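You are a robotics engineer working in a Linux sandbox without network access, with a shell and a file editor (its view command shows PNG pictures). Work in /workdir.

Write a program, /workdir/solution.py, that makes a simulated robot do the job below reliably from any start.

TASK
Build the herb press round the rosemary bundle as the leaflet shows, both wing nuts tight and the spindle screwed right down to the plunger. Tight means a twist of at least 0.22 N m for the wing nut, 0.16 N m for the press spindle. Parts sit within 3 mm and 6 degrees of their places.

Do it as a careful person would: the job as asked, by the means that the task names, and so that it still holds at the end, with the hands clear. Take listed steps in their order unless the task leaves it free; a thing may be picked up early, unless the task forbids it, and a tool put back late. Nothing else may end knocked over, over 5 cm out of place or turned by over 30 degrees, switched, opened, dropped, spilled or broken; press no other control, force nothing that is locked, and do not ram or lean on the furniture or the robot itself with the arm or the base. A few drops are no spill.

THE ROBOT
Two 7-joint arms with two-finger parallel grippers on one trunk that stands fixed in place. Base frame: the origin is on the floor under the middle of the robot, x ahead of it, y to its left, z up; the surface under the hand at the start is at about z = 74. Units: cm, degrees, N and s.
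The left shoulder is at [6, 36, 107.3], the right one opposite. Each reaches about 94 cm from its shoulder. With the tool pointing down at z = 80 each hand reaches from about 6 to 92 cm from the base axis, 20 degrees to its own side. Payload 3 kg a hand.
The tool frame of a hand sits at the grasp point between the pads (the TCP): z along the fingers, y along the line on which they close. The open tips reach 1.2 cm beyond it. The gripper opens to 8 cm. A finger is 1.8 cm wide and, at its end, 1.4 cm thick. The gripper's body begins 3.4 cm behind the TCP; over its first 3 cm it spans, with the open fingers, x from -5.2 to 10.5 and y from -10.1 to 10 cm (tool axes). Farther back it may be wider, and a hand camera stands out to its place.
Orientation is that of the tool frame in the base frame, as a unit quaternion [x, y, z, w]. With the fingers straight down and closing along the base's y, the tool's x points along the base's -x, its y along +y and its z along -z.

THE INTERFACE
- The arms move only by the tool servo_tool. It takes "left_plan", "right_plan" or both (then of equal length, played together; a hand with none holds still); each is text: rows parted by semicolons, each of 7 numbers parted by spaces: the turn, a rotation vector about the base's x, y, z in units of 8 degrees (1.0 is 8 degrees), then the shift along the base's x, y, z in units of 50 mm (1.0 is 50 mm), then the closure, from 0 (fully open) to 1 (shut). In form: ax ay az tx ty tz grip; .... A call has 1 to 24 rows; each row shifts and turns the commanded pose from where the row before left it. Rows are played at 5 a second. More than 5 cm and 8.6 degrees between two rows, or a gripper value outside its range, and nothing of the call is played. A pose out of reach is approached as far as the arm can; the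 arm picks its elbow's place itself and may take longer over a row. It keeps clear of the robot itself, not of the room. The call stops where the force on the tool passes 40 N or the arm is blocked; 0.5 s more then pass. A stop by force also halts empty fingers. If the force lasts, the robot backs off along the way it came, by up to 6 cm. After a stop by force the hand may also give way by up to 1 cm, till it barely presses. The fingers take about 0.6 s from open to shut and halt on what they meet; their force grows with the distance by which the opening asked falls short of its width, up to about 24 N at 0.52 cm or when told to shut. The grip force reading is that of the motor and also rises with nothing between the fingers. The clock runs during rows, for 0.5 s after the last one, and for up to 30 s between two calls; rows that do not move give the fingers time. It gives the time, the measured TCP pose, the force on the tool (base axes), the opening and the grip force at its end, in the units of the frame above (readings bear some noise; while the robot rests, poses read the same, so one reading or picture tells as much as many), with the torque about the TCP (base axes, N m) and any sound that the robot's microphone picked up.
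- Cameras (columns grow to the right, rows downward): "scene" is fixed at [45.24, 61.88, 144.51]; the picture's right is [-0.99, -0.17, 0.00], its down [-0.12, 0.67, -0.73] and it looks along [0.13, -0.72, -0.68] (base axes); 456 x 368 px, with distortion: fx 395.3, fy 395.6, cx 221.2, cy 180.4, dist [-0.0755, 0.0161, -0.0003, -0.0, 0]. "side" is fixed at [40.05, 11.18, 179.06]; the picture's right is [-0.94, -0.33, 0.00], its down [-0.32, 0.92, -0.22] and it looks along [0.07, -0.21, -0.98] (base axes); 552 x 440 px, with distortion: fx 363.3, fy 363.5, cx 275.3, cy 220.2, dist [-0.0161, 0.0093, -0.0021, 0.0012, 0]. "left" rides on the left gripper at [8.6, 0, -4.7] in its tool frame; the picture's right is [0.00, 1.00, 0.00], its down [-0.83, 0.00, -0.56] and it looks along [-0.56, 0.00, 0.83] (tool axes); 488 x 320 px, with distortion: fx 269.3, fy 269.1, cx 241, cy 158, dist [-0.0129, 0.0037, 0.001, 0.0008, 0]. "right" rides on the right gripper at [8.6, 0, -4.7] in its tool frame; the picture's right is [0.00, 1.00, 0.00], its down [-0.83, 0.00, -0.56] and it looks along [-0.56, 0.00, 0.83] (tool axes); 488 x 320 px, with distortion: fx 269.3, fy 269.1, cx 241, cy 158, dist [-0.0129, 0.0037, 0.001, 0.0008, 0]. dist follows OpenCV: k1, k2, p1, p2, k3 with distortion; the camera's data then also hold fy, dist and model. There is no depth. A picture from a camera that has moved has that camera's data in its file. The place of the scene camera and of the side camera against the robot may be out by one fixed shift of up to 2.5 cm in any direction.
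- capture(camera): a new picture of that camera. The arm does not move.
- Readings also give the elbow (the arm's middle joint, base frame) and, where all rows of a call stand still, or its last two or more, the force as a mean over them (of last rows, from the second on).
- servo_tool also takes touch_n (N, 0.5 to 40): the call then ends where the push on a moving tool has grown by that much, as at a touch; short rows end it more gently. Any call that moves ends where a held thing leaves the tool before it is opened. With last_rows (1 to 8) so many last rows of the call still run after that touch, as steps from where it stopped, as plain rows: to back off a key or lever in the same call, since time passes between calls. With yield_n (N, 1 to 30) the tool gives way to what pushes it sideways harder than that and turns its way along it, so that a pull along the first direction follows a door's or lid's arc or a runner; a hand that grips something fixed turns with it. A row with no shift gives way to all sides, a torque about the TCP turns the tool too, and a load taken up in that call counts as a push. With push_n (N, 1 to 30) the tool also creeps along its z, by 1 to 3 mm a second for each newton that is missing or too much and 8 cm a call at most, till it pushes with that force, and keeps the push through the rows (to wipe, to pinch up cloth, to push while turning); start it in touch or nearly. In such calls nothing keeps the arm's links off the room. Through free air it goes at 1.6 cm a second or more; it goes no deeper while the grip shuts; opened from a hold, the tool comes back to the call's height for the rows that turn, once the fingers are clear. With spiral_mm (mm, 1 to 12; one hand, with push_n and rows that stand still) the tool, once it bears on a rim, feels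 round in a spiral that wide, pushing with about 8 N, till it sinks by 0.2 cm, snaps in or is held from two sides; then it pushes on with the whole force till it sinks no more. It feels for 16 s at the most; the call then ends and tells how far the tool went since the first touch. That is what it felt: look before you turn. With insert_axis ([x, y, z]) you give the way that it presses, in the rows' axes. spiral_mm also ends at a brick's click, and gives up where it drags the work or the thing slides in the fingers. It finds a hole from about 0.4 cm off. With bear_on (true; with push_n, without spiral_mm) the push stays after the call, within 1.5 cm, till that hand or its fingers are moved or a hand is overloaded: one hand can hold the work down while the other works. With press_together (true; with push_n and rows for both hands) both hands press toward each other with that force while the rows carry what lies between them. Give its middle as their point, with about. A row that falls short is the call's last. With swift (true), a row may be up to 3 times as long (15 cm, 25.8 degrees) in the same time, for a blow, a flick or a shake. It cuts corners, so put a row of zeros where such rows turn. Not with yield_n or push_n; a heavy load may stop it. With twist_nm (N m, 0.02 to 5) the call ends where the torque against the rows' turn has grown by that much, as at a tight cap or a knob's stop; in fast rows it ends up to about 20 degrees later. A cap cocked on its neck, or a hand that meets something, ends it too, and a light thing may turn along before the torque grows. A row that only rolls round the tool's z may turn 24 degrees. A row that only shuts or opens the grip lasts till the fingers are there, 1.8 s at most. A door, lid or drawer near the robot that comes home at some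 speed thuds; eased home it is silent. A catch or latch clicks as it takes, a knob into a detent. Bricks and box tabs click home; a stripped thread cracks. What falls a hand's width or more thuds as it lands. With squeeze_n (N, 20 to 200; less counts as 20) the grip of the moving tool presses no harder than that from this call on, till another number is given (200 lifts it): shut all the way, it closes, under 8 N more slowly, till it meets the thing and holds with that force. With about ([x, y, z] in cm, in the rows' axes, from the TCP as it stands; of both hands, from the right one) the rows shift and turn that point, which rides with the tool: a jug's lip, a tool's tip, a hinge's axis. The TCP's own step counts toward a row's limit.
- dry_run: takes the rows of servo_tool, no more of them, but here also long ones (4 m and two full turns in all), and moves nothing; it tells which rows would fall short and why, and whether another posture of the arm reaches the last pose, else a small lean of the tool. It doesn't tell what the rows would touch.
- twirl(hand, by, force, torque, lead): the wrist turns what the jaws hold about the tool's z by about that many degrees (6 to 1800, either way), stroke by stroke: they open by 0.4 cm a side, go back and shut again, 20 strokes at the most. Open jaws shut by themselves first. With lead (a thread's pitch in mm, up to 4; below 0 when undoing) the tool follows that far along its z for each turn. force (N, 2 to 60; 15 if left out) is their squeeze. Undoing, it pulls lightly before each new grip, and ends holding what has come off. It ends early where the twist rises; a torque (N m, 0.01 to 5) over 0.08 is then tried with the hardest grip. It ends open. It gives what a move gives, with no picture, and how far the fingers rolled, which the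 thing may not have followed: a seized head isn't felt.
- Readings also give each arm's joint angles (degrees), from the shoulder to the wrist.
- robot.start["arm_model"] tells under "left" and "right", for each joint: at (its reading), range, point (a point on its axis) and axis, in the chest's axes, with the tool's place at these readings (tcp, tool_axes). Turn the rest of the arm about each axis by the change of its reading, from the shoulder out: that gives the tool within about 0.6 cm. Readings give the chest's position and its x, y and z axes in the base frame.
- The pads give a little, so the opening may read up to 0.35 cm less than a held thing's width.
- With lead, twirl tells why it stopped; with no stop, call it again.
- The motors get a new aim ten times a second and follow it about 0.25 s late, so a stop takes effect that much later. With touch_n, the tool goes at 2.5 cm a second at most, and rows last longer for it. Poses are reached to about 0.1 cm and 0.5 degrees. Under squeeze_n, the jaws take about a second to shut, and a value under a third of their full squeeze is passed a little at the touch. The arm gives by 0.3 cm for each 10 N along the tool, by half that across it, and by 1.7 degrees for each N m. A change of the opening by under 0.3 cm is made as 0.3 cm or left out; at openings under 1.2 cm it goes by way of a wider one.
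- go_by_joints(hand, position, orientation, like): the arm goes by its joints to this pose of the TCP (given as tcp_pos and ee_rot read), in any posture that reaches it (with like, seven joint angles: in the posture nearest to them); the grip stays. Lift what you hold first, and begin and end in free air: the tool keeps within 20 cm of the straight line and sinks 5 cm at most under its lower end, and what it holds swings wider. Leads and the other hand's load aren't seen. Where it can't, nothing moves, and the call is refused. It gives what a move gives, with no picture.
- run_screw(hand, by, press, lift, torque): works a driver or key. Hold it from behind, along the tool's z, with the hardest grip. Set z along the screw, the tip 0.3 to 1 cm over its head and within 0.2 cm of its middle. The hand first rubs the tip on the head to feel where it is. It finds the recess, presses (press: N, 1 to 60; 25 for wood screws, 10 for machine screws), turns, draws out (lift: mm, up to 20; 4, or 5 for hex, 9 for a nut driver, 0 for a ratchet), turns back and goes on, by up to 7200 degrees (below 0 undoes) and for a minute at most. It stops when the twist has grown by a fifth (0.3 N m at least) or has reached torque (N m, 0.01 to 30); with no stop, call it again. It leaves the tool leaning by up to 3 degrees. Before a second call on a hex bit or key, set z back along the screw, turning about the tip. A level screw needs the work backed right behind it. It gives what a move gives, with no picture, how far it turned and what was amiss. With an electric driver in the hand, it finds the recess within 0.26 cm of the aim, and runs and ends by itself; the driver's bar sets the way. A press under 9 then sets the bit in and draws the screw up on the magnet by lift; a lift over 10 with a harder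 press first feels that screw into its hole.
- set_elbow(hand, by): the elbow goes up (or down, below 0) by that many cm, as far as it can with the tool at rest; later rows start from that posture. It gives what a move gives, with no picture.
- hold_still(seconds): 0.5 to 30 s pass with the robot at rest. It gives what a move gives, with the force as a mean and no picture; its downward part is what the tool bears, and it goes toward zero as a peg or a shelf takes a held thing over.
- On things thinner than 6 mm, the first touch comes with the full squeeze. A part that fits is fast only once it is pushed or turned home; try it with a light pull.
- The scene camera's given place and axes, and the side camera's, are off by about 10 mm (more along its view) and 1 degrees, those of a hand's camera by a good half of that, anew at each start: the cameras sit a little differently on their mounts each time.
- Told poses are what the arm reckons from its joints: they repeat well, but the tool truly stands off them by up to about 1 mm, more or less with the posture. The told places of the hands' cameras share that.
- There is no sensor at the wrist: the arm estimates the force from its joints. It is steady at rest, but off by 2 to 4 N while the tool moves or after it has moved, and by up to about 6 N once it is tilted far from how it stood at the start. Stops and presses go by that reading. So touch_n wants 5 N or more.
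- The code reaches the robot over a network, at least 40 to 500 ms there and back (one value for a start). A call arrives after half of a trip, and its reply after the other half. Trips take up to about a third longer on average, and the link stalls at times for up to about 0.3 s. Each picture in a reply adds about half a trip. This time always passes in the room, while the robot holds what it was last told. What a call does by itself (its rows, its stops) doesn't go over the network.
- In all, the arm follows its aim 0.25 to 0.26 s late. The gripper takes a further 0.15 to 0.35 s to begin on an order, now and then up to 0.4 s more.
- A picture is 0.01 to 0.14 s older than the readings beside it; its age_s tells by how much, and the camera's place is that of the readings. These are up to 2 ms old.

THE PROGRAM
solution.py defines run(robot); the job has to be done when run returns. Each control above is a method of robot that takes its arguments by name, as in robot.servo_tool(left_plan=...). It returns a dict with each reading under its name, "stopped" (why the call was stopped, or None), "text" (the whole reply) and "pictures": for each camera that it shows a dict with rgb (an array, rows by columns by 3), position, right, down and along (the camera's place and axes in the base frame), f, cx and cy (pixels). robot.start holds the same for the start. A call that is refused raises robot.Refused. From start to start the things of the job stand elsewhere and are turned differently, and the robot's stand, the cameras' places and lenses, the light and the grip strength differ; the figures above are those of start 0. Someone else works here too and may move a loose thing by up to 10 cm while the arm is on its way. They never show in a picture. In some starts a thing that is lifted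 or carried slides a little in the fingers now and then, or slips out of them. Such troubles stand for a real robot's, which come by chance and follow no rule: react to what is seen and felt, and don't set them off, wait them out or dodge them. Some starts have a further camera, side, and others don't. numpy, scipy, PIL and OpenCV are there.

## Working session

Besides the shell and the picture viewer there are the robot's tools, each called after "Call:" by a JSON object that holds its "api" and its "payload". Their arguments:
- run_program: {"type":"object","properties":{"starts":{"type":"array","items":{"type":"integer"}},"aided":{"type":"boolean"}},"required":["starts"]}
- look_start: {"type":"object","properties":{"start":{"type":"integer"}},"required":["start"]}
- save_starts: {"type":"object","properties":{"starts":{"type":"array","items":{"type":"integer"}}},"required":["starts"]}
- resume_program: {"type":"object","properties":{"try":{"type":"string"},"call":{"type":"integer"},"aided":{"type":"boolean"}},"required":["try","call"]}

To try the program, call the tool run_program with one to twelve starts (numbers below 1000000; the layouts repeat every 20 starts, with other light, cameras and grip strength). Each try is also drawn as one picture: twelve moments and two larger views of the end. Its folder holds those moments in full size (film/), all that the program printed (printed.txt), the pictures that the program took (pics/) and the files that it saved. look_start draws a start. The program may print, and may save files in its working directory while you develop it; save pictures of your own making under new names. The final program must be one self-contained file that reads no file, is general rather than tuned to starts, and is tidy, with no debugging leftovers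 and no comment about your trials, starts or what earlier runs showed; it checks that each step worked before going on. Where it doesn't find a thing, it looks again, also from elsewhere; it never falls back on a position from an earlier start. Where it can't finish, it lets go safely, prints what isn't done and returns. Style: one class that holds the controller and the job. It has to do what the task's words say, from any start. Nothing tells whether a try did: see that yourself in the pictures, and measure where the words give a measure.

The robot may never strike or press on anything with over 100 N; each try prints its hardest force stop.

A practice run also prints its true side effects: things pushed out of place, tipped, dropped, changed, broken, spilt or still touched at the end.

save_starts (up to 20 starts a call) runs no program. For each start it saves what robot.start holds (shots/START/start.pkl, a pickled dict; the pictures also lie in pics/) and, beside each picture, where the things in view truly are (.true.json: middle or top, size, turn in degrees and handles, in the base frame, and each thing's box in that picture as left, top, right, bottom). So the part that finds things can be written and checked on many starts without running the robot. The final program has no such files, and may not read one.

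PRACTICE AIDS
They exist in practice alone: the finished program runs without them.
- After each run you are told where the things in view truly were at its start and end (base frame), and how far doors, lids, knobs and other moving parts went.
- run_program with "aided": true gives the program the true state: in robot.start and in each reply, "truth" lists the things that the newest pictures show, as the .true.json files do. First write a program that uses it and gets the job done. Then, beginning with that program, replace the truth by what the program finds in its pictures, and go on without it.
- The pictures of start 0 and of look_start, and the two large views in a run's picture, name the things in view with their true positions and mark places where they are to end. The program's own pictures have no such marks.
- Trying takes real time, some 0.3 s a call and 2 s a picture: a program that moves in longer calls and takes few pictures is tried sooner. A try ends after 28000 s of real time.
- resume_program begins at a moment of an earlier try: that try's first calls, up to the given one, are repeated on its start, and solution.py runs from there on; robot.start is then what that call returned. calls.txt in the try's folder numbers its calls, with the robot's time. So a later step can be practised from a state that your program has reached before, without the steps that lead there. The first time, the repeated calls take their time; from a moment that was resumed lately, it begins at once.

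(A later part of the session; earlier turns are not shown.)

Call:
{"api": "run_program", "payload": {"starts": [1024,1025,1026,1027,1028,1029,1030,1031,1034,1039,1042,1059]}}

```text
start 1024: the program ran to its end; ended at 1039 s after 577 calls; force stops 0; side effects: none; picture: runs/046_start1024/film.png
truly, at the start (base frame, cm): press base middle [62.2, -6.2, 81.5], turned 150.0 degrees; drip pan middle [51.2, 19.8, 76.4], turned -177.0 degrees; drain disc middle [57.3, 36.3, 75.8], turned 94.0 degrees; sieve tube middle [75.1, 29.3, 77.8], turned 31.0 degrees; rosemary bundle middle [77.6, 18.3, 77.3], turned 33.0 degrees; red plunger middle [66.4, 12.1, 76.5], turned 166.0 degrees; wooden crossbar middle [50.0, -40.0, 75.6], turned 75.0 degrees; black sleeve middle [73.7, -32.7, 80.3], turned -94.0 degrees; black sleeve middle [73.3, -39.7, 80.3], turned -94.0 degrees; wing nut middle [62.5, -29.5, 75.6], turned 64.0 degrees; wing nut middle [66.9, -43.2, 75.6], turned -151.0 degrees; press spindle middle [72.9, -52.8, 76.2], turned -155.0 degrees; parts board middle [63.2, 24.9, 74.4], turned -89.0 degrees; parts board middle [66.1, -41.2, 76.1], turned -94.0 degrees
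truly, at the end (base frame, cm): press base middle [62.2, -6.3, 81.5], turned 150.0 degrees; drip pan middle [62.2, -6.2, 77.2], turned -162.0 degrees; drain disc middle [62.3, -6.2, 77.0], turned 79.0 degrees; sieve tube middle [62.3, -6.2, 80.2], turned 3.0 degrees; rosemary bundle middle [62.3, -6.1, 79.7], turned 17.0 degrees; red plunger middle [62.3, -6.2, 83.9], turned 170.0 degrees; wooden crossbar middle [62.2, -6.2, 87.5], turned 150.0 degrees; black sleeve middle [55.5, -2.4, 81.1], turned -92.0 degrees; black sleeve middle [69.0, -10.1, 81.1], turned -54.0 degrees; wing nut middle [55.5, -2.3, 89.1], turned 114.0 degrees; wing nut middle [69.0, -10.2, 89.1], turned 95.0 degrees; press spindle middle [62.2, -6.2, 89.8], turned -91.0 degrees; parts board middle [66.2, -41.2, 76.1], turned -94.0 degrees; folded teal t-shirt middle [70.4, 64.6, 76.9], turned -89.0 degrees; parts board middle [63.2, 24.9, 74.4], turned -89.0 degrees; folded grey t-shirt middle [72.1, 65.1, 74.9], turned -91.0 degrees
The sleeve has slipped out of the fingers.
The press is built, with both wing nuts and the spindle tight.

start 1025: the program ran to its end; ended at 1100 s after 530 calls; force stops 0; side effects: none; picture: runs/046_start1025/film.png
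truly, at the start (base frame, cm): press base middle [58.5, -14.2, 81.5], turned 140.0 degrees; drip pan middle [47.6, 12.5, 76.4], turned 35.0 degrees; drain disc middle [54.7, 24.3, 75.8], turned -148.0 degrees; sieve tube middle [64.4, 20.7, 77.8], turned -66.0 degrees; rosemary bundle middle [61.5, 13.8, 77.3], turned -102.0 degrees; red plunger middle [62.0, 4.3, 76.5], turned 59.0 degrees; wooden crossbar middle [47.8, -45.8, 75.7], turned 88.0 degrees; black sleeve middle [67.1, -32.7, 80.3], turned -87.0 degrees; black sleeve middle [67.5, -39.7, 80.3], turned -87.0 degrees; wing nut middle [54.7, -39.5, 75.6], turned -101.0 degrees; wing nut middle [58.1, -41.7, 75.9], turned -87.0 degrees; press spindle middle [65.9, -56.1, 76.0], turned -27.0 degrees; parts board middle [60.7, -42.1, 76.1], turned -87.0 degrees; parts board middle [58.8, 15.4, 74.4], turned -102.0 degrees; leaflet middle [91.6, -5.1, 87.3], turned -95.0 degrees
truly, at the end (base frame, cm): press base middle [58.5, -14.2, 81.5], turned 140.0 degrees; drip pan middle [58.5, -14.2, 77.2], turned 31.0 degrees; drain disc middle [58.5, -14.3, 77.0], turned -165.0 degrees; sieve tube middle [58.5, -14.3, 80.2], turned -92.0 degrees; rosemary bundle middle [58.5, -14.2, 79.7], turned -115.0 degrees; red plunger middle [58.4, -14.3, 83.9], turned 55.0 degrees; wooden crossbar middle [58.6, -14.3, 87.5], turned 140.0 degrees; black sleeve middle [52.6, -9.2, 81.1], turned -90.0 degrees; black sleeve middle [64.5, -19.3, 81.1], turned -87.0 degrees; wing nut middle [52.5, -9.2, 89.1], turned -65.0 degrees; wing nut middle [64.5, -19.3, 89.1], turned 88.0 degrees; press spindle middle [58.6, -14.3, 89.8], turned 109.0 degrees; parts board middle [60.7, -42.1, 76.1], turned -87.0 degrees; folded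 teal t-shirt middle [65.3, 59.6, 76.9], turned -89.0 degrees; folded grey t-shirt middle [67.0, 60.1, 74.9], turned -91.0 degrees
The press is built, with both wing nuts and the spindle tight.

start 1026: the program ran to its end; ended at 962 s after 516 calls; force stops 0; side effects: none; picture: runs/046_start1026/film.png
truly, at the start (base frame, cm): press base middle [71.8, -2.2, 81.5], turned 108.0 degrees; drip pan middle [57.2, 23.2, 76.4], turned 96.0 degrees; drain disc middle [53.4, 40.1, 75.7], turned -138.0 degrees; sieve tube middle [54.3, 12.6, 77.5], turned -79.0 degrees; rosemary bundle middle [79.1, 30.3, 77.3], turned 176.0 degrees; red plunger middle [79.1, 19.4, 76.5], turned -163.0 degrees; wooden crossbar middle [59.4, -37.8, 75.7], turned 115.0 degrees; black sleeve middle [75.5, -22.1, 80.3], turned -80.0 degrees; black sleeve middle [76.7, -29.0, 80.3], turned -80.0 degrees; wing nut middle [62.1, -22.3, 75.6], turned -58.0 degrees; wing nut middle [67.6, -32.1, 75.9], turned -80.0 degrees; press spindle middle [69.8, -40.8, 76.4], turned 114.0 degrees; parts board middle [70.2, -32.2, 76.1], turned -80.0 degrees; parts board middle [69.1, 26.7, 74.4], turned -89.0 degrees
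truly, at the end (base frame, cm): press base middle [71.8, -2.2, 81.5], turned 108.0 degrees; drip pan middle [71.9, -2.2, 77.2], turned 101.0 degrees; drain disc middle [71.9, -2.3, 77.0], turned -139.0 degrees; sieve tube middle [71.9, -2.3, 80.2], turned -103.0 degrees; rosemary bundle middle [71.9, -2.2, 79.7], turned -153.0 degrees; red plunger middle [72.0, -2.3, 83.9], turned -150.0 degrees; wooden crossbar middle [71.9, -2.1, 87.5], turned 108.0 degrees; black sleeve middle [74.3, -9.6, 81.1], turned -73.0 degrees; black sleeve middle [69.5, 5.2, 81.1], turned -73.0 degrees; wing nut middle [69.4, 5.2, 89.1], turned 107.0 degrees; wing nut middle [74.3, -9.6, 89.1], turned -100.0 degrees; press spindle middle [71.9, -2.1, 89.8], turned 136.0 degrees; parts board middle [70.3, -32.7, 76.1], turned -79.0 degrees; parts board middle [69.1, 26.7, 74.4], turned -89.0 degrees
The press is built, with both wing nuts and the spindle tight.

start 1027: the program ran to its end; ended at 1328 s after 658 calls; force stops 0; side effects: none; picture: runs/046_start1027/film.png
truly, at the start (base frame, cm): press base middle [70.0, 1.5, 81.5], turned -156.0 degrees; drip pan middle [57.9, 27.9, 76.4], turned 33.0 degrees; drain disc middle [77.0, 35.9, 75.8], turned 119.0 degrees; sieve tube middle [83.6, 24.0, 77.8], turned 109.0 degrees; rosemary bundle middle [73.5, 24.4, 77.3], turned 87.0 degrees; red plunger middle [74.2, 18.5, 76.5], turned -91.0 degrees; wooden crossbar middle [59.4, -30.6, 75.7], turned 98.0 degrees; black sleeve middle [76.9, -16.3, 80.3], turned -84.0 degrees; black sleeve middle [77.7, -23.2, 80.3], turned -84.0 degrees; wing nut middle [65.5, -12.7, 75.6], turned -63.0 degrees; wing nut middle [68.6, -18.9, 75.6], turned 124.0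 degrees; press spindle middle [76.8, -37.0, 76.4], turned 126.0 degrees; parts board middle [71.3, 27.5, 74.4], turned -91.0 degrees; parts board middle [70.9, -25.9, 76.1], turned -84.0 degrees
truly, at the end (base frame, cm): press base middle [64.7, 2.7, 81.5], turned -148.0 degrees; drip pan middle [64.8, 2.7, 77.2], turned 99.0 degrees; drain disc middle [64.7, 2.7, 77.0], turned 167.0 degrees; sieve tube middle [64.8, 2.6, 80.2], turned 58.0 degrees; rosemary bundle middle [64.7, 2.7, 79.7], turned 121.0 degrees; red plunger middle [64.7, 2.7, 83.9], turned -56.0 degrees; wooden crossbar middle [64.8, 2.7, 87.5], turned 32.0 degrees; black sleeve middle [58.2, -1.4, 81.1], turned -91.0 degrees; black sleeve middle [71.4, 6.8, 81.1], turned -78.0 degrees; wing nut middle [58.1, -1.4, 89.1], turned 133.0 degrees; wing nut middle [71.3, 6.8, 89.1], turned 101.0 degrees; press spindle middle [64.8, 2.7, 89.8], turned 90.0 degrees; parts board middle [71.3, 27.5, 74.4], turned -91.0 degrees; parts board middle [71.0, -26.0, 76.1], turned -84.0 degrees
The tube has slipped out of the fingers.
The nut has slipped out of the fingers.
The nut has slipped out of the fingers.
The press is built, with both wing nuts and the spindle tight.

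start 1028: the program ran to its end; ended at 1052 s after 524 calls; force stops 0; side effects: none; picture: runs/046_start1028/film.png
truly, at the start (base frame, cm): press base middle [62.9, -7.2, 81.5], turned 143.0 degrees; drip pan middle [61.3, 20.4, 76.4], turned 158.0 degrees; drain disc middle [74.8, 29.7, 75.8], turned -2.0 degrees; sieve tube middle [53.6, 35.9, 77.8], turned 94.0 degrees; rosemary bundle middle [71.6, 17.5, 77.3], turned 15.0 degrees; red plunger middle [64.8, 9.4, 76.5], turned -8.0 degrees; wooden crossbar middle [80.1, -42.0, 75.7], turned -69.0 degrees; black sleeve middle [70.8, -30.0, 80.3], turned -84.0 degrees; black sleeve middle [71.6, -36.9, 80.3], turned -84.0 degrees; wing nut middle [51.6, -31.6, 75.6], turned -86.0 degrees; wing nut middle [61.1, -46.4, 75.6], turned 7.0 degrees; press spindle middle [71.0, -49.5, 76.4], turned 127.0 degrees; parts board middle [64.6, 22.2, 74.4], turned -100.0 degrees; parts board middle [64.9, -39.7, 76.1], turned -84.0 degrees; leaflet middle [94.8, -6.7, 87.3], turned -91.0 degrees
truly, at the end (base frame, cm): press base middle [62.9, -7.2, 81.5], turned 143.0 degrees; drip pan middle [62.9, -7.2, 77.2], turned 161.0 degrees; drain disc middle [62.9, -7.2, 77.0], turned -25.0 degrees; sieve tube middle [62.8, -7.3, 80.2], turned 77.0 degrees; rosemary bundle middle [62.9, -7.1, 79.7], turned 10.0 degrees; red plunger middle [62.9, -7.3, 83.9], turned -36.0 degrees; wooden crossbar middle [62.9, -7.1, 87.5], turned -37.0 degrees; black sleeve middle [69.2, -11.9, 81.1], turned -92.0 degrees; black sleeve middle [56.7, -2.5, 81.1], turned -79.0 degrees; wing nut middle [56.7, -2.5, 89.1], turned -71.0 degrees; wing nut middle [69.1, -11.9, 89.1], turned -86.0 degrees; press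 spindle middle [62.9, -7.1, 89.8], turned 38.0 degrees; parts board middle [64.9, -39.7, 76.1], turned -84.0 degrees; folded teal t-shirt middle [70.3, 64.6, 76.9], turned -89.0 degrees; folded grey t-shirt middle [72.0, 65.1, 74.9], turned -91.0 degrees; parts board middle [64.6, 22.2, 74.4], turned -100.0 degrees
The press is built, with both wing nuts and the spindle tight.

start 1029: the program ran to its end; ended at 1015 s after 530 calls; force stops 0; side effects: none; picture: runs/046_start1029/film.png
truly, at the start (base frame, cm): press base middle [54.9, -4.1, 81.5], turned -156.0 degrees; drip pan middle [61.8, 15.9, 76.4], turned -178.0 degrees; drain disc middle [71.7, 31.7, 75.8], turned -24.0 degrees; sieve tube middle [66.6, 42.7, 77.5], turned -143.0 degrees; rosemary bundle middle [64.3, 26.7, 77.3], turned -88.0 degrees; red plunger middle [71.5, 22.7, 76.5], turned -168.0 degrees; wooden crossbar middle [50.6, -28.2, 75.7], turned -97.0 degrees; black sleeve middle [68.6, -23.6, 80.3], turned -92.0 degrees; black sleeve middle [68.4, -30.6, 80.3], turned -92.0 degrees; wing nut middle [57.2, -20.4, 75.6], turned 17.0 degrees; wing nut middle [61.9, -36.8, 75.6], turned -136.0 degrees; press spindle middle [68.6, -40.0, 76.4], turned -89.0 degrees; parts board middle [61.3, 27.6, 74.4], turned -88.0 degrees; parts board middle [61.4, -32.5, 76.1], turned -92.0 degrees; leaflet middle [93.4, -5.9, 87.3], turned -76.0 degrees
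truly, at the end (base frame, cm): press base middle [54.8, -4.1, 81.5], turned -156.0 degrees; drip pan middle [54.9, -4.2, 77.2], turned 134.0 degrees; drain disc middle [54.8, -4.2, 77.0], turned -37.0 degrees; sieve tube middle [54.8, -4.2, 80.2], turned -132.0 degrees; rosemary bundle middle [54.7, -4.2, 79.7], turned -47.0 degrees; red plunger middle [54.8, -4.2, 83.9], turned -143.0 degrees; wooden crossbar middle [54.8, -4.1, 87.5], turned -156.0 degrees; black sleeve middle [47.8, -7.3, 81.1], turned -94.0 degrees; black sleeve middle [62.0, -1.0, 81.1], turned -89.0 degrees; wing nut middle [47.7, -7.3, 89.1], turned -71.0 degrees; wing nut middle [61.9, -0.9, 89.1], turned -70.0 degrees; press spindle middle [54.8, -4.1, 89.8], turned -81.0 degrees; parts board middle [61.4, -32.5, 76.1], turned -92.0 degrees; parts board middle [61.3, 27.6, 74.4], turned -88.0 degrees; folded teal t-shirt middle [65.3, 69.6, 76.9], turned -89.0 degrees; folded grey t-shirt middle [67.0, 70.1, 74.9], turned -91.0 degrees
The press is built, with both wing nuts and the spindle tight.

start 1030: the program ran to its end; ended at 1196 s after 577 calls; force stops 0; side effects: none; picture: runs/046_start1030/film.png
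truly, at the start (base frame, cm): press base middle [81.1, -12.3, 81.5], turned -16.0 degrees; drip pan middle [60.4, 3.5, 76.4], turned -9.0 degrees; drain disc middle [82.7, 23.8, 75.8], turned -108.0 degrees; sieve tube middle [72.2, 26.3, 77.8], turned -169.0 degrees; rosemary bundle middle [77.7, 9.7, 77.3], turned 92.0 degrees; red plunger middle [84.1, 4.2, 76.5], turned 149.0 degrees; wooden crossbar middle [65.9, -38.3, 75.7], turned -89.0 degrees; black sleeve middle [83.8, -30.1, 80.3], turned -89.0 degrees; black sleeve middle [83.9, -37.1, 80.3], turned -89.0 degrees; wing nut middle [79.1, -31.2, 75.6], turned -142.0 degrees; wing nut middle [78.3, -35.7, 75.6], turned 174.0 degrees; press spindle middle [85.4, -42.9, 76.4], turned 143.0 degrees; parts board middle [72.8, 13.5, 74.4], turned -93.0 degrees; parts board middle [76.9, -39.2, 76.1], turned -89.0 degrees; leaflet middle [107.2, -1.6, 87.3], turned -85.0 degrees
truly, at the end (base frame, cm): press base middle [67.7, -13.0, 81.5], turned -33.0 degrees; drip pan middle [67.7, -13.0, 77.2], turned 27.0 degrees; drain disc middle [67.7, -13.0, 77.0], turned -113.0 degrees; sieve tube middle [67.7, -12.9, 80.2], turned 169.0 degrees; rosemary bundle middle [67.7, -13.0, 79.7], turned 82.0 degrees; red plunger middle [67.6, -12.9, 83.9], turned 121.0 degrees; wooden crossbar middle [67.8, -13.0, 87.5], turned -33.0 degrees; black sleeve middle [74.3, -17.3, 81.1], turned -94.0 degrees; black sleeve middle [61.2, -8.7, 81.1], turned -81.0 degrees; wing nut middle [74.2, -17.3, 89.1], turned -100.0 degrees; wing nut middle [61.2, -8.7, 89.1], turned -114.0 degrees; press spindle middle [67.8, -13.0, 89.8], turned 157.0 degrees; parts board middle [77.3, -39.2, 76.1], turned -90.0 degrees
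The press is built, with both wing nuts and the spindle tight.

start 1031: the program ran to its end; ended at 1169 s after 631 calls; force stops 0; side effects: none; picture: runs/046_start1031/film.png
truly, at the start (base frame, cm): press base middle [63.8, 2.8, 81.5], turned -89.0 degrees; drip pan middle [45.0, 26.7, 76.4], turned -115.0 degrees; drain disc middle [60.0, 26.6, 75.8], turned -75.0 degrees; sieve tube middle [66.2, 45.3, 77.8], turned 89.0 degrees; rosemary bundle middle [69.1, 28.7, 77.3], turned -15.0 degrees; red plunger middle [72.6, 17.8, 76.2], turned 137.0 degrees; wooden crossbar middle [46.9, -37.0, 75.7], turned 130.0 degrees; black sleeve middle [65.8, -20.6, 80.3], turned -87.0 degrees; black sleeve middle [66.2, -27.6, 80.3], turned -87.0 degrees; wing nut middle [53.6, -23.5, 75.6], turned 167.0 degrees; wing nut middle [59.4, -30.7, 75.6], turned 148.0 degrees; press spindle middle [69.7, -35.3, 76.4], turned 118.0 degrees; parts board middle [57.7, 32.8, 74.4], turned -92.0 degrees; parts board middle [59.4, -30.0, 76.1], turned -87.0 degrees
truly, at the end (base frame, cm): press base middle [63.8, 2.8, 81.5], turned -89.0 degrees; drip pan middle [63.8, 2.8, 77.2], turned -134.0 degrees; drain disc middle [63.8, 2.7, 77.0], turned -105.0 degrees; sieve tube middle [63.9, 2.7, 80.2], turned 74.0 degrees; red plunger middle [63.9, 2.7, 83.9], turned 96.0 degrees; wooden crossbar middle [63.8, 2.7, 87.5], turned 91.0 degrees; black sleeve middle [64.0, -5.0, 81.1], turned -91.0 degrees; black sleeve middle [63.7, 10.6, 81.1], turned -85.0 degrees; wing nut middle [63.7, 10.6, 89.1], turned -80.0 degrees; wing nut middle [64.0, -5.0, 89.1], turned -78.0 degrees; press spindle middle [63.8, 2.7, 89.8], turned 92.0 degrees; parts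 board middle [57.7, 32.8, 74.4], turned -92.0 degrees; parts board middle [59.5, -29.9, 76.1], turned -87.0 degrees; folded teal t-shirt middle [65.3, 74.6, 76.9], turned -89.0 degrees; folded grey t-shirt middle [67.0, 75.1, 74.9], turned -91.0 degrees
The nut has slipped out of the fingers.
The spindle has slipped out of the fingers.
The spindle has slipped out of the fingers.
The press is built, with both wing nuts and the spindle tight.

start 1034: the program ran to its end; ended at 1070 s after 560 calls; force stops 0; side effects: none; picture: runs/046_start1034/film.png
truly, at the start (base frame, cm): press base middle [62.6, -4.4, 81.5], turned -75.0 degrees; drip pan middle [52.1, 27.4, 76.4], turned 69.0 degrees; drain disc middle [57.6, 40.7, 75.7], turned -149.0 degrees; sieve tube middle [67.0, 41.7, 77.5], turned 7.0 degrees; rosemary bundle middle [74.9, 32.2, 77.3], turned -19.0 degrees; red plunger middle [75.0, 13.5, 76.5], turned -16.0 degrees; wooden crossbar middle [59.8, -41.7, 75.7], turned -56.0 degrees; black sleeve middle [72.1, -23.5, 80.3], turned -86.0 degrees; black sleeve middle [72.6, -30.5, 80.3], turned -86.0 degrees; wing nut middle [65.8, -24.8, 75.6], turned 48.0 degrees; wing nut middle [62.0, -29.6, 75.6], turned -16.0 degrees; press spindle middle [73.7, -42.8, 76.4], turned 138.0 degrees; parts board middle [65.7, -33.0, 76.1], turned -86.0 degrees; parts board middle [65.9, 26.7, 74.4], turned -90.0 degrees
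truly, at the end (base frame, cm): press base middle [62.6, -2.9, 81.5], turned -79.0 degrees; drip pan middle [62.6, -2.9, 77.2], turned 55.0 degrees; drain disc middle [62.6, -2.9, 77.0], turned -162.0 degrees; sieve tube middle [62.6, -2.9, 80.2], turned 22.0 degrees; rosemary bundle middle [62.5, -3.0, 79.7], turned -21.0 degrees; red plunger middle [62.6, -2.9, 83.9], turned -9.0 degrees; wooden crossbar middle [62.5, -2.9, 87.5], turned -79.0 degrees; black sleeve middle [64.1, -10.6, 81.1], turned -84.0 degrees; black sleeve middle [61.1, 4.7, 81.1], turned -90.0 degrees; wing nut middle [64.0, -10.6, 89.1], turned -112.0 degrees; wing nut middle [61.1, 4.7, 89.1], turned -71.0 degrees; press spindle middle [62.5, -2.9, 89.8], turned 56.0 degrees; parts board middle [65.9, -32.9, 76.1], turned -86.0 degrees; parts board middle [65.9, 26.7, 74.4], turned -90.0 degrees; folded teal t-shirt middle [70.4, 69.6, 76.9], turned -89.0 degrees; folded grey t-shirt middle [72.1, 70.1, 74.9], turned -91.0 degrees
The press is built, with both wing nuts and the spindle tight.

start 1039: the program ran to its end; ended at 1256 s after 676 calls; force stops 0; side effects: none; picture: runs/046_start1039/film.png
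truly, at the start (base frame, cm): press base middle [69.2, 9.0, 81.5], turned 0.0 degrees; drip pan middle [62.1, 25.7, 76.4], turned -59.0 degrees; drain disc middle [50.1, 48.4, 75.8], turned 41.0 degrees; sieve tube middle [59.6, 51.4, 77.5], turned -11.0 degrees; rosemary bundle middle [66.5, 40.6, 77.3], turned -164.0 degrees; red plunger middle [76.4, 30.9, 76.5], turned 42.0 degrees; wooden crossbar middle [50.5, -11.4, 75.7], turned -117.0 degrees; black sleeve middle [72.4, -12.2, 80.3], turned -90.0 degrees; black sleeve middle [72.4, -19.2, 80.3], turned -90.0 degrees; wing nut middle [62.0, -6.3, 74.8], turned -145.0 degrees; wing nut middle [60.1, -22.8, 75.6], turned -2.0 degrees; press spindle middle [64.5, -34.7, 75.9], turned -25.0 degrees; parts board middle [64.7, 36.3, 74.4], turned -91.0 degrees
truly, at the end (base frame, cm): press base middle [62.8, 8.2, 81.5], turned -15.0 degrees; drip pan middle [62.8, 8.3, 77.2], turned -54.0 degrees; drain disc middle [62.9, 8.3, 77.0], turned 19.0 degrees; sieve tube middle [62.9, 8.3, 80.2], turned -70.0 degrees; rosemary bundle middle [62.9, 8.3, 79.7], turned 173.0 degrees; red plunger middle [62.9, 8.4, 83.9], turned 2.0 degrees; wooden crossbar middle [62.9, 8.3, 87.5], turned -15.0 degrees; black sleeve middle [70.3, 6.3, 81.1], turned -84.0 degrees; black sleeve middle [55.3, 10.2, 81.1], turned -87.0 degrees; wing nut middle [70.3, 6.2, 89.1], turned -70.0 degrees; wing nut middle [55.3, 10.3, 89.1], turned 115.0 degrees; press spindle middle [62.9, 8.3, 89.8], turned -74.0 degrees; parts board middle [64.7, 36.3, 74.4], turned -91.0 degrees
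The nut has slipped out of the fingers.
The nut has slipped out of the fingers.
The nut has slipped out of the fingers.
The press is built, with both wing nuts and the spindle tight.

start 1042: the program ran to its end; ended at 1568 s after 673 calls; force stops 0; side effects: none; picture: runs/046_start1042/film.png
truly, at the start (base frame, cm): press base middle [59.2, 6.9, 81.5], turned -162.0 degrees; drip pan middle [41.6, 32.2, 76.4], turned 89.0 degrees; drain disc middle [61.1, 45.4, 75.8], turned 11.0 degrees; sieve tube middle [52.5, 36.2, 77.8], turned -72.0 degrees; rosemary bundle middle [61.4, 36.2, 77.3], turned -134.0 degrees; red plunger middle [61.3, 27.1, 76.5], turned 116.0 degrees; wooden crossbar middle [44.9, -23.6, 75.7], turned 104.0 degrees; black sleeve middle [63.3, -22.2, 80.3], turned -99.0 degrees; black sleeve middle [62.2, -29.1, 80.3], turned -99.0 degrees; wing nut middle [54.5, -18.2, 75.6], turned -127.0 degrees; wing nut middle [56.0, -29.5, 75.6], turned -130.0 degrees; press spindle middle [72.4, -31.3, 75.9], turned 174.0 degrees; parts board middle [51.7, 36.3, 74.4], turned -90.0 degrees; parts board middle [55.0, -30.0, 76.1], turned -99.0 degrees; leaflet middle [87.5, 0.1, 87.3], turned -93.0 degrees
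truly, at the end (base frame, cm): press base middle [59.2, 6.9, 81.5], turned -162.0 degrees; drip pan middle [59.2, 6.9, 77.2], turned 101.0 degrees; drain disc middle [59.2, 6.9, 77.0], turned -32.0 degrees; sieve tube middle [59.1, 6.9, 80.2], turned -49.0 degrees; rosemary bundle middle [59.3, 6.9, 79.7], turned -120.0 degrees; red plunger middle [59.2, 6.9, 83.9], turned 135.0 degrees; wooden crossbar middle [59.3, 6.8, 87.5], turned 18.0 degrees; black sleeve middle [66.6, 9.3, 81.1], turned -96.0 degrees; black sleeve middle [51.8, 4.4, 81.1], turned -91.0 degrees; wing nut middle [66.6, 9.3, 89.1], turned 89.0 degrees; wing nut middle [51.8, 4.4, 89.1], turned 125.0 degrees; press spindle middle [59.3, 6.8, 89.8], turned 154.0 degrees; parts board middle [51.7, 36.3, 74.4], turned -90.0 degrees; parts board middle [54.9, -31.5, 76.1], turned -98.0 degrees; folded teal t-shirt middle [60.4, 74.6, 76.9], turned -89.0 degrees; folded grey t-shirt middle [62.1, 75.1, 74.9], turned -91.0 degrees
The nut has slipped out of the fingers.
The nut has slipped out of the fingers.
The nut has slipped out of the fingers.
The press is built, with both wing nuts and the spindle tight.

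start 1059: the program ran to its end; ended at 1181 s after 602 calls; force stops 0; side effects: none; picture: runs/046_start1059/film.png
truly, at the start (base frame, cm): press base middle [69.2, 9.0, 81.5], turned 0.0 degrees; drip pan middle [62.1, 25.7, 76.4], turned -59.0 degrees; drain disc middle [50.1, 48.5, 75.8], turned 41.0 degrees; sieve tube middle [59.6, 51.5, 77.5], turned -11.0 degrees; rosemary bundle middle [66.4, 40.6, 77.3], turned -164.0 degrees; red plunger middle [76.4, 31.0, 76.5], turned 42.0 degrees; wooden crossbar middle [50.5, -11.4, 75.7], turned -116.0 degrees; black sleeve middle [72.4, -12.1, 80.3], turned -90.0 degrees; black sleeve middle [72.4, -19.1, 80.3], turned -90.0 degrees; wing nut middle [62.0, -6.3, 74.8], turned -145.0 degrees; wing nut middle [60.1, -22.8, 75.6], turned -2.0 degrees; press spindle middle [64.5, -34.7, 75.9], turned -25.0 degrees; parts board middle [64.6, 36.3, 74.4], turned -91.0 degrees; parts board middle [65.4, -21.1, 76.1], turned -90.0 degrees
truly, at the end (base frame, cm): press base middle [60.2, 8.8, 81.5], turned 20.0 degrees; drip pan middle [60.2, 8.8, 77.2], turned -12.0 degrees; drain disc middle [60.2, 8.8, 77.0], turned 39.0 degrees; sieve tube middle [60.3, 8.8, 80.2], turned -2.0 degrees; rosemary bundle middle [60.3, 8.9, 79.7], turned -153.0 degrees; red plunger middle [60.2, 8.9, 83.9], turned 43.0 degrees; wooden crossbar middle [60.3, 8.7, 87.5], turned -160.0 degrees; black sleeve middle [52.9, 6.1, 81.1], turned -77.0 degrees; black sleeve middle [67.6, 11.5, 81.1], turned -85.0 degrees; wing nut middle [67.5, 11.5, 89.1], turned 126.0 degrees; wing nut middle [52.9, 6.1, 89.1], turned 112.0 degrees; press spindle middle [60.3, 8.7, 89.8], turned 125.0 degrees; parts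 board middle [64.7, 36.3, 74.4], turned -91.0 degrees; parts board middle [65.7, -21.2, 76.1], turned -90.0 degrees
The bundle has slipped out of the fingers.
The press is built, with both wing nuts and the spindle tight.
```

```bash
cd /workdir && md5sum solution.py && wc -l solution.py && python -m py_compile solution.py && ls runs | tail -20 && ls runs/046_start1031 && grep -nE "open\(|pickle|imwrite|truth|np\.save|np\.load" solution.py | head
```

```text
a1aee1763b72815edcd50b08f4a42904  solution.py
1810 solution.py
044_start1018
044_start1019
044_start1020
044_start1021
044_start1022
044_start1023
045_start1003
045_start1019
046_start1024
046_start1025
046_start1026
046_start1027
046_start1028
046_start1029
046_start1030
046_start1031
046_start1034
046_start1039
046_start1042
046_start1059
calls.txt
film
film.png
pics
printed.txt
solution.py
```

```bash
cd /workdir && cat runs/046_start1031/printed.txt | tail -40; ls runs/046_start1031/film; grep -n "^class \|^def " solution.py; grep -c "#" solution.py
```

```text
The nut has slipped out of the fingers.
The spindle has slipped out of the fingers.
The spindle has slipped out of the fingers.
The press is built, with both wing nuts and the spindle tight.
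00_0s.png
01_76s.png
02_100s.png
03_149s.png
04_215s.png
05_270s.png
06_378s.png
07_478s.png
08_662s.png
09_911s.png
10_1013s.png
11_1169s.png
22:def changed(record, **changes):
26:def unit(v):
31:def pose(at=(0, 0, 0), turn=(0, 0, 0)):
40:def frame(at, z, x):
47:def apply(a, points):
51:def shifted(a, by):
55:def turned(a, turn, about):
60:def apart(a, b):
64:def turn_between(a, b):
68:def heading(angle):
73:def bearing(v):
77:def angle_between(u, v):
81:def wrap(angle, period=360.0):
85:def hand_down(at, yaw=0.0):
90:def leaning(tool):
94:def swing_twist(tool):
100:def loop_samples(corners, gap):
111:def circle(radius, count=96, start=0.0):
115:def rounded_box(half_x, half_y, radius):
120:def solid(colour, section, z0, z1, bore=0.0, place=None, gap=0.3):
139:def block(x0, x1, y0, y1, z0, z1):
143:def cylinder_span(start, way, radius):
150:def hidden(solids, points, eye, grow=-0.03):
174:def contour(solids, eye):
189:def project(view, points):
202:def sample(image, pixels):
207:def wing(turn):
212:def knob(radius, z0, z1):
217:def pair(colour, radius, z0, z1, gap):
258:def finger_boxes(width):
265:def pad_edges():
272:def make_view(picture, hand, width):
283:def rays(view, pixels):
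290:def features(view):
302:def skew_error(a, b, baseline):
308:def ray_depths(a, b, gap):
315:def pair_features(views, found, mount, band, ratio):
336:def calibrate(views):
363:def make_part(kind, at, solids=None):
374:def joined(parts):
384:def centre(part):
388:def in_sight(view, points, others=()):
407:def visible_edges(view, part, others):
416:def match_edges(view, at, points, tangents, reach):
443:def levers(match, axes):
449:def fit_pose(part, views, slack, others=(), axes=None, reaches=(4, 3, 2, 1.5, 1, 1)):
469:def fit_mounts(parts, views, mounts, reaches=(2.5, 2, 1.5, 1.5, 1, 1, 1)):
499:def table_white(views):
506:def tints(colours, white):
512:def describe(view, white):
535:def without(view, parts):
546:def thinned(count, most):
550:def look_scores(part, turn, spots, views, coarse=False):
582:def ground(places, floors):
591:def resting(part, turn, places, floors):
599:def grid(low, high, step):
604:def overlap(part, others):
621:def rate(part, views, slack, others, **how):
629:def best_fit(part, choices, views, others, slack=(1, 1, 0.4, 10, 10, 10), count=4, **how):
642:def search(kind, views, area, others, tries=8):
665:def right_way_round(board, views):
671:def slid(part, view, slides, rolls):
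687:def swung(part, view, anyhow):
698:def find_leaflet(cloud, behind):
716:def spun(step, span=360, tilts=(0,), rolls=(0,)):
722:def round_stances(*fallen, span=360):
762:def wrist_roll(hand, tool):
770:def outward(hand, tool):
775:def wrist_pose(hand, tool):
782:def stretch(hand, tool):
786:def leg(hand, start, goal, step=4.5, turn=8.0, count=1):
794:def route(hand, stops, *steps):
798:def plan_text(poses, closures):
805:def camera_pose(eye, target, right=None):
811:def way_out(tool):
817:def gaps(boxes, at, scene):
827:def pose_cost(hand, tool, opening, scene):
851:def grips(at, opening, widths, leans, yaws=range(0, 360, 15), cost=0.0, nudge=np.eye(4), low=False, rough=False):
860:def snatches(openings, widths, above, low=False, asides=(0,)):
867:def flips(part):
873:def grip_frame(part):
879:def grip_pose(part, grip, yaw, floors):
937:def place(mate, at, entry=0.0, drop=0.0, opening=None, yaws=range(0, 360, 15), snug=True, stance=np.eye(4), thread=None):
943:def goal_pose(target, yaw=0.0, above=0.0):
961:class HerbPress:
1800:def run(robot):
5
```

View /workdir/runs/046_start1031/film.png

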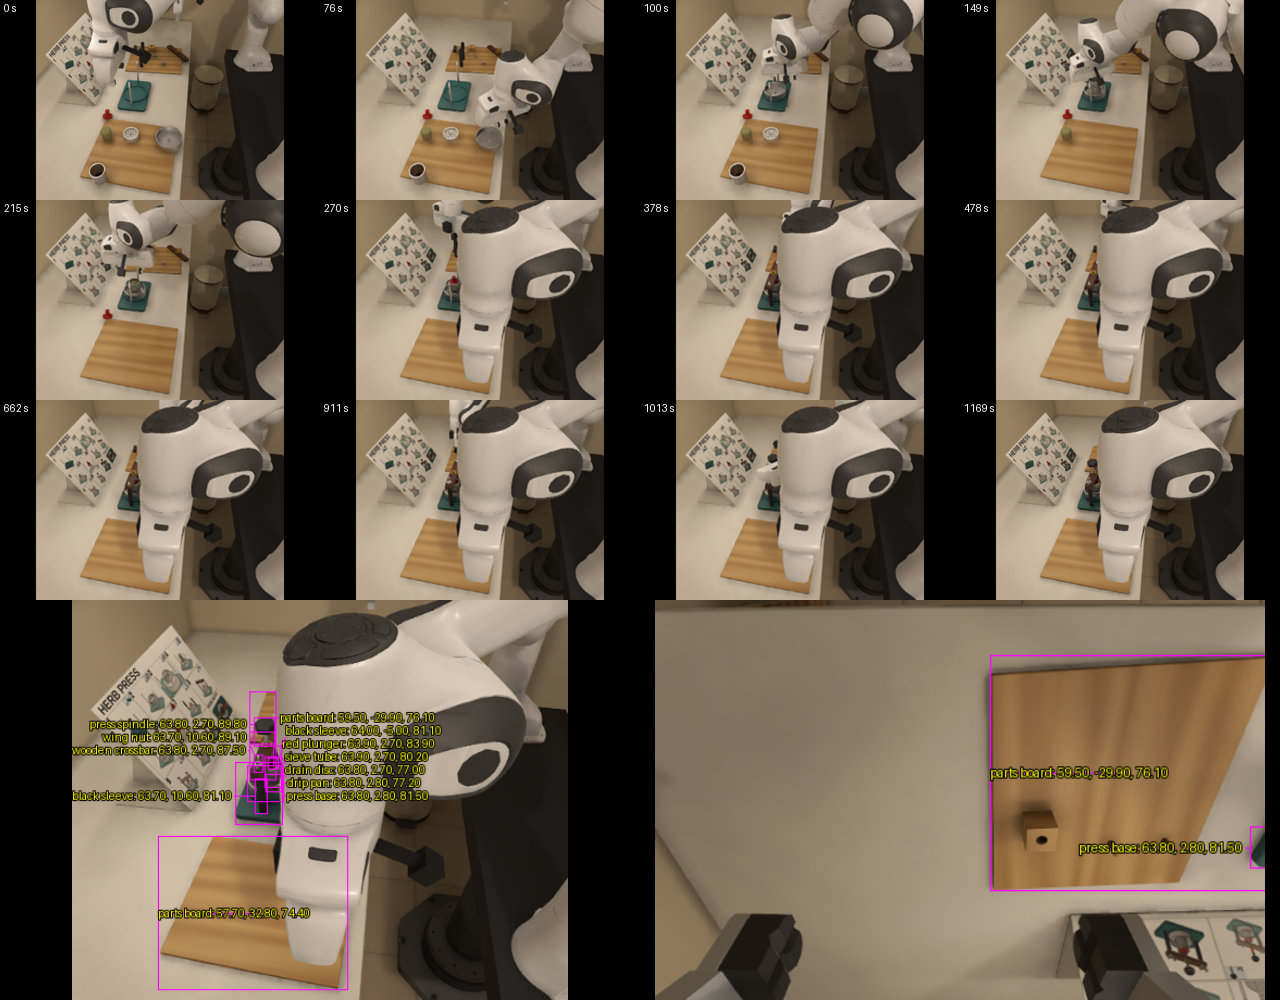

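```bash
cd /workdir && grep -n "#" solution.py; sed -n 1,21p solution.py; sed -n 1795,1810p solution.py; cmp solution.py runs/046_start1031/solution.py && echo same; ls runs/046_start1031/pics | wc -l
```

```text
973:    # Moving
1079:    # Seeing
1309:    # Planning
1430:    # Handling
1769:    # The job
"""Builds the herb press round the rosemary bundle, in the order of its leaflet.

Lengths are in cm and angles in degrees. Poses are 4 x 4 matrices in the robot's base frame,
unless a name says that they are relative to the tool or to the press.
"""
from collections import Counter
from contextlib import suppress
from itertools import chain, combinations, product
from types import SimpleNamespace as Record

import cv2
import numpy as np
from scipy.optimize import least_squares
from scipy.spatial import cKDTree
from scipy.spatial.transform import Rotation

HANDS = ("left", "right")
X, Y, Z = np.eye(3)
inverse = np.linalg.inv


            self.set_down()
        for hand in HANDS:
            self.travel(hand, PARKED[hand])


def run(robot):
    press = HerbPress(robot)
    for stage in (press.build, press.finish):
        try:
            stage()
        except Exception as trouble:
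            print(f"Stopped: {trouble}.")
    if press.undone:
        print(f"Not fitted: {', '.join(press.undone)}.")
    else:
        print("The press is built, with both wing nuts and the spindle tight.")
same
236
```

```bash
cd /workdir && grep -n "capture" runs/046_start1031/calls.txt | sed -n 1,70p | cut -c1-100; ls runs/046_start1031/pics | head -12
```

```text
4:4 3.7 s capture
5:5 3.8 s capture
7:7 6.2 s capture
8:8 6.3 s capture
10:10 9.6 s capture
11:11 9.8 s capture
13:13 15.9 s capture
14:14 16.1 s capture
16:16 18.9 s capture
17:17 19.1 s capture
19:19 25.9 s capture
20:20 26.0 s capture
22:22 28.1 s capture
23:23 28.2 s capture
26:26 35.2 s capture
27:27 35.4 s capture
33:33 75.7 s capture
38:38 83.4 s capture
41:41 87.8 s capture
48:48 98.2 s capture
52:52 103.5 s capture
57:57 111.8 s capture
60:60 116.2 s capture
67:67 126.1 s capture
71:71 132.7 s capture
76:76 141.0 s capture
79:79 145.9 s capture
86:86 155.7 s capture
90:90 162.1 s capture
95:95 171.2 s capture
98:98 174.9 s capture
105:105 186.0 s capture
107:107 189.0 s capture
109:109 192.0 s capture
111:111 195.0 s capture
114:114 202.9 s capture
122:122 215.5 s capture
124:124 218.5 s capture
126:126 221.5 s capture
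130:130 227.5 s capture
135:135 235.4 s capture
138:138 239.2 s capture
145:145 248.9 s capture
150:150 259.4 s capture
155:155 267.2 s capture
158:158 270.2 s capture
166:166 286.2 s capture
170:170 290.5 s capture
175:175 298.8 s capture
178:178 302.9 s capture
186:186 318.9 s capture
190:190 323.9 s capture
195:195 332.0 s capture
198:198 336.7 s capture
207:207 347.7 s capture
214:214 359.0 s capture
216:216 364.8 s capture
218:218 367.8 s capture
220:220 370.8 s capture
224:224 380.6 s capture
230:230 391.4 s capture
233:233 395.4 s capture
240:240 403.6 s capture
246:246 417.9 s capture
252:252 428.8 s capture
256:256 435.5 s capture
263:263 443.7 s capture
267:267 454.8 s capture
273:273 463.7 s capture
275:275 466.8 s capture
000_left.json
000_left.png
000_right.json
000_right.png
000_scene.json
000_scene.png
000_side.json
000_side.png
004_left.json
004_left.png
005_right.json
005_right.png
```

```bash
cd /workdir && python - <<'E'
import glob, cv2, numpy as np
ims=[]
for n in (105,107,109,111,114,122,124,126,130):
    f=glob.glob(f'runs/046_start1031/pics/{n:03d}_*.png')
    im=cv2.imread(f[0]); im=cv2.resize(im,(488,320)); cv2.putText(im,f[0].split('/')[-1],(5,18),0,0.6,(0,255,255),2); ims.append(im)
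cv2.imwrite('/tmp/bundle1031.png',np.vstack([np.hstack(ims[i:i+3]) for i in (0,3,6)]))
E
```

```text
Traceback (most recent call last):
  File "<stdin>", line 5, in <module>
IndexError: list index out of range
```

View /tmp/bundle1031.png

```text
The path /tmp/bundle1031.png does not exist. Please provide a valid path.
```

```bash
cd /workdir && ls runs/046_start1031/pics | grep png | tr '\n' ' '; python - <<'E'
import glob, cv2, numpy as np, os
fs=sorted(f for f in glob.glob('runs/046_start1031/pics/*.png') if 90<=int(os.path.basename(f)[:3])<=150)
print(fs)
ims=[]
for f in fs[:12]:
    im=cv2.resize(cv2.imread(f),(488,320)); cv2.putText(im,os.path.basename(f),(5,18),0,0.6,(0,255,255),2); ims.append(im)
while len(ims)%3: ims.append(np.zeros_like(ims[0]))
cv2.imwrite('/tmp/bundle1031.png',np.vstack([np.hstack(ims[i:i+3]) for i in range(0,len(ims),3)]))
E
```

```text
000_left.png 000_right.png 000_scene.png 000_side.png 004_left.png 005_right.png 008_left.png 009_right.png 011_left.png 012_right.png 015_left.png 016_right.png 018_left.png 019_right.png 022_left.png 023_right.png 025_left.png 026_right.png 030_left.png 031_right.png 039_left.png 045_left.png 048_left.png 057_left.png 062_left.png 068_left.png 072_left.png 080_left.png 085_left.png 091_left.png 094_left.png 102_left.png 107_left.png 113_left.png 116_left.png 124_left.png 127_left.png 129_left.png 131_left.png 135_left.png 144_left.png 146_left.png 148_left.png 153_left.png 158_left.png 161_left.png 169_left.png 175_right.png 180_right.png 184_right.png 193_right.png 197_right.png 202_right.png 206_right.png 215_right.png 219_right.png 224_right.png 228_right.png 237_right.png 245_right.png 247_right.png 249_right.png 251_right.png 256_right.png 262_right.png 265_right.png 273_right.png 279_right.png 286_right.png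 290_right.png 297_right.png 302_right.png 308_right.png 310_right.png 312_right.png 317_right.png 322_right.png 325_right.png 392_right.png 394_right.png 396_right.png 399_right.png 401_right.png 403_right.png 408_right.png 414_right.png 417_right.png 424_right.png 430_right.png 436_right.png 441_right.png 448_right.png 453_right.png 458_right.png 462_right.png 524_right.png 526_right.png 528_right.png 531_right.png 538_right.png 540_right.png 542_right.png 545_right.png 550_right.png 553_right.png 560_right.png 565_right.png 573_right.png 575_right.png 577_right.png 581_right.png 586_right.png 590_right.png 600_right.png 603_right.png 677_right.png 679_right.png 681_right.png ['runs/046_start1031/pics/091_left.png', 'runs/046_start1031/pics/094_left.png', 'runs/046_start1031/pics/102_left.png', 'runs/046_start1031/pics/107_left.png', 'runs/046_start1031/pics/113_left.png', 'runs/046_start1031/pics/116_left.png', 'runs/046_start1031/pics/124_left.png', 'runs/046_start1031/pics/127_left.png', 'runs/046_start1031/pics/129_left.png', 'runs/046_start1031/pics/131_left.png', 'runs/046_start1031/pics/135_left.png', 'runs/046_start1031/pics/144_left.png', 'runs/046_start1031/pics/146_left.png', 'runs/046_start1031/pics/148_left.png']
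```

View /tmp/bundle1031.png

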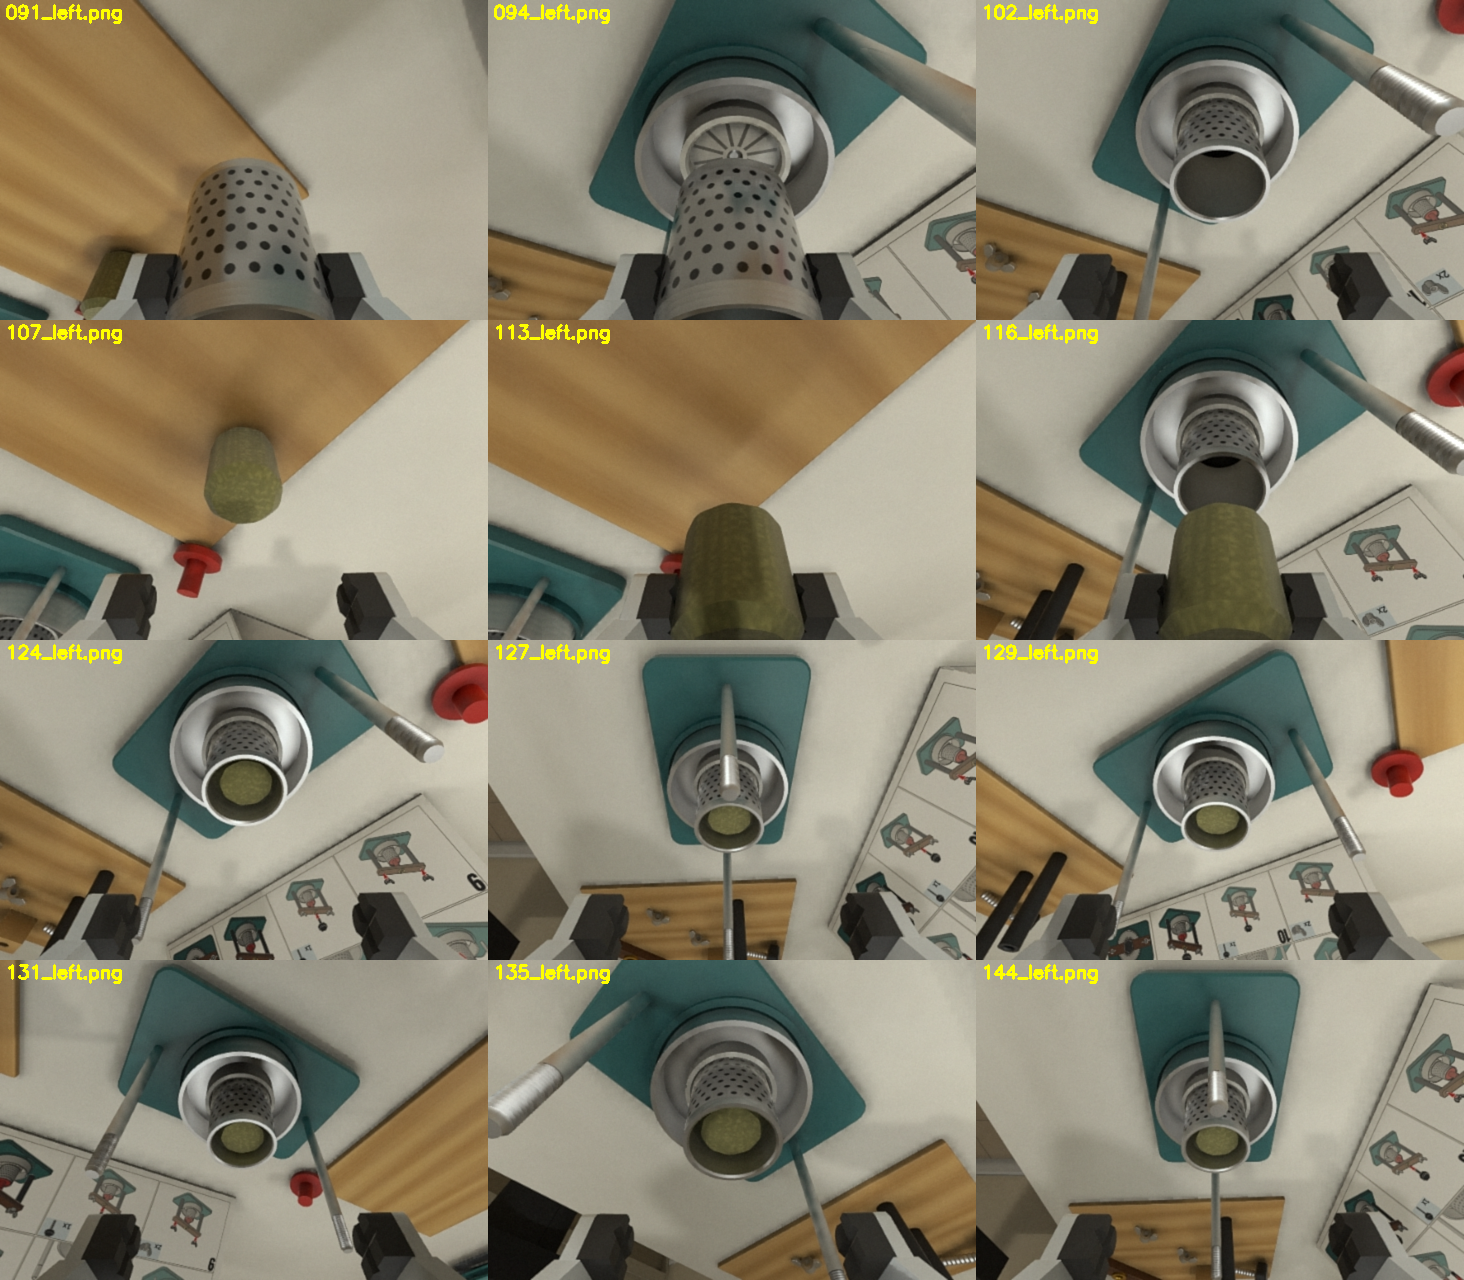

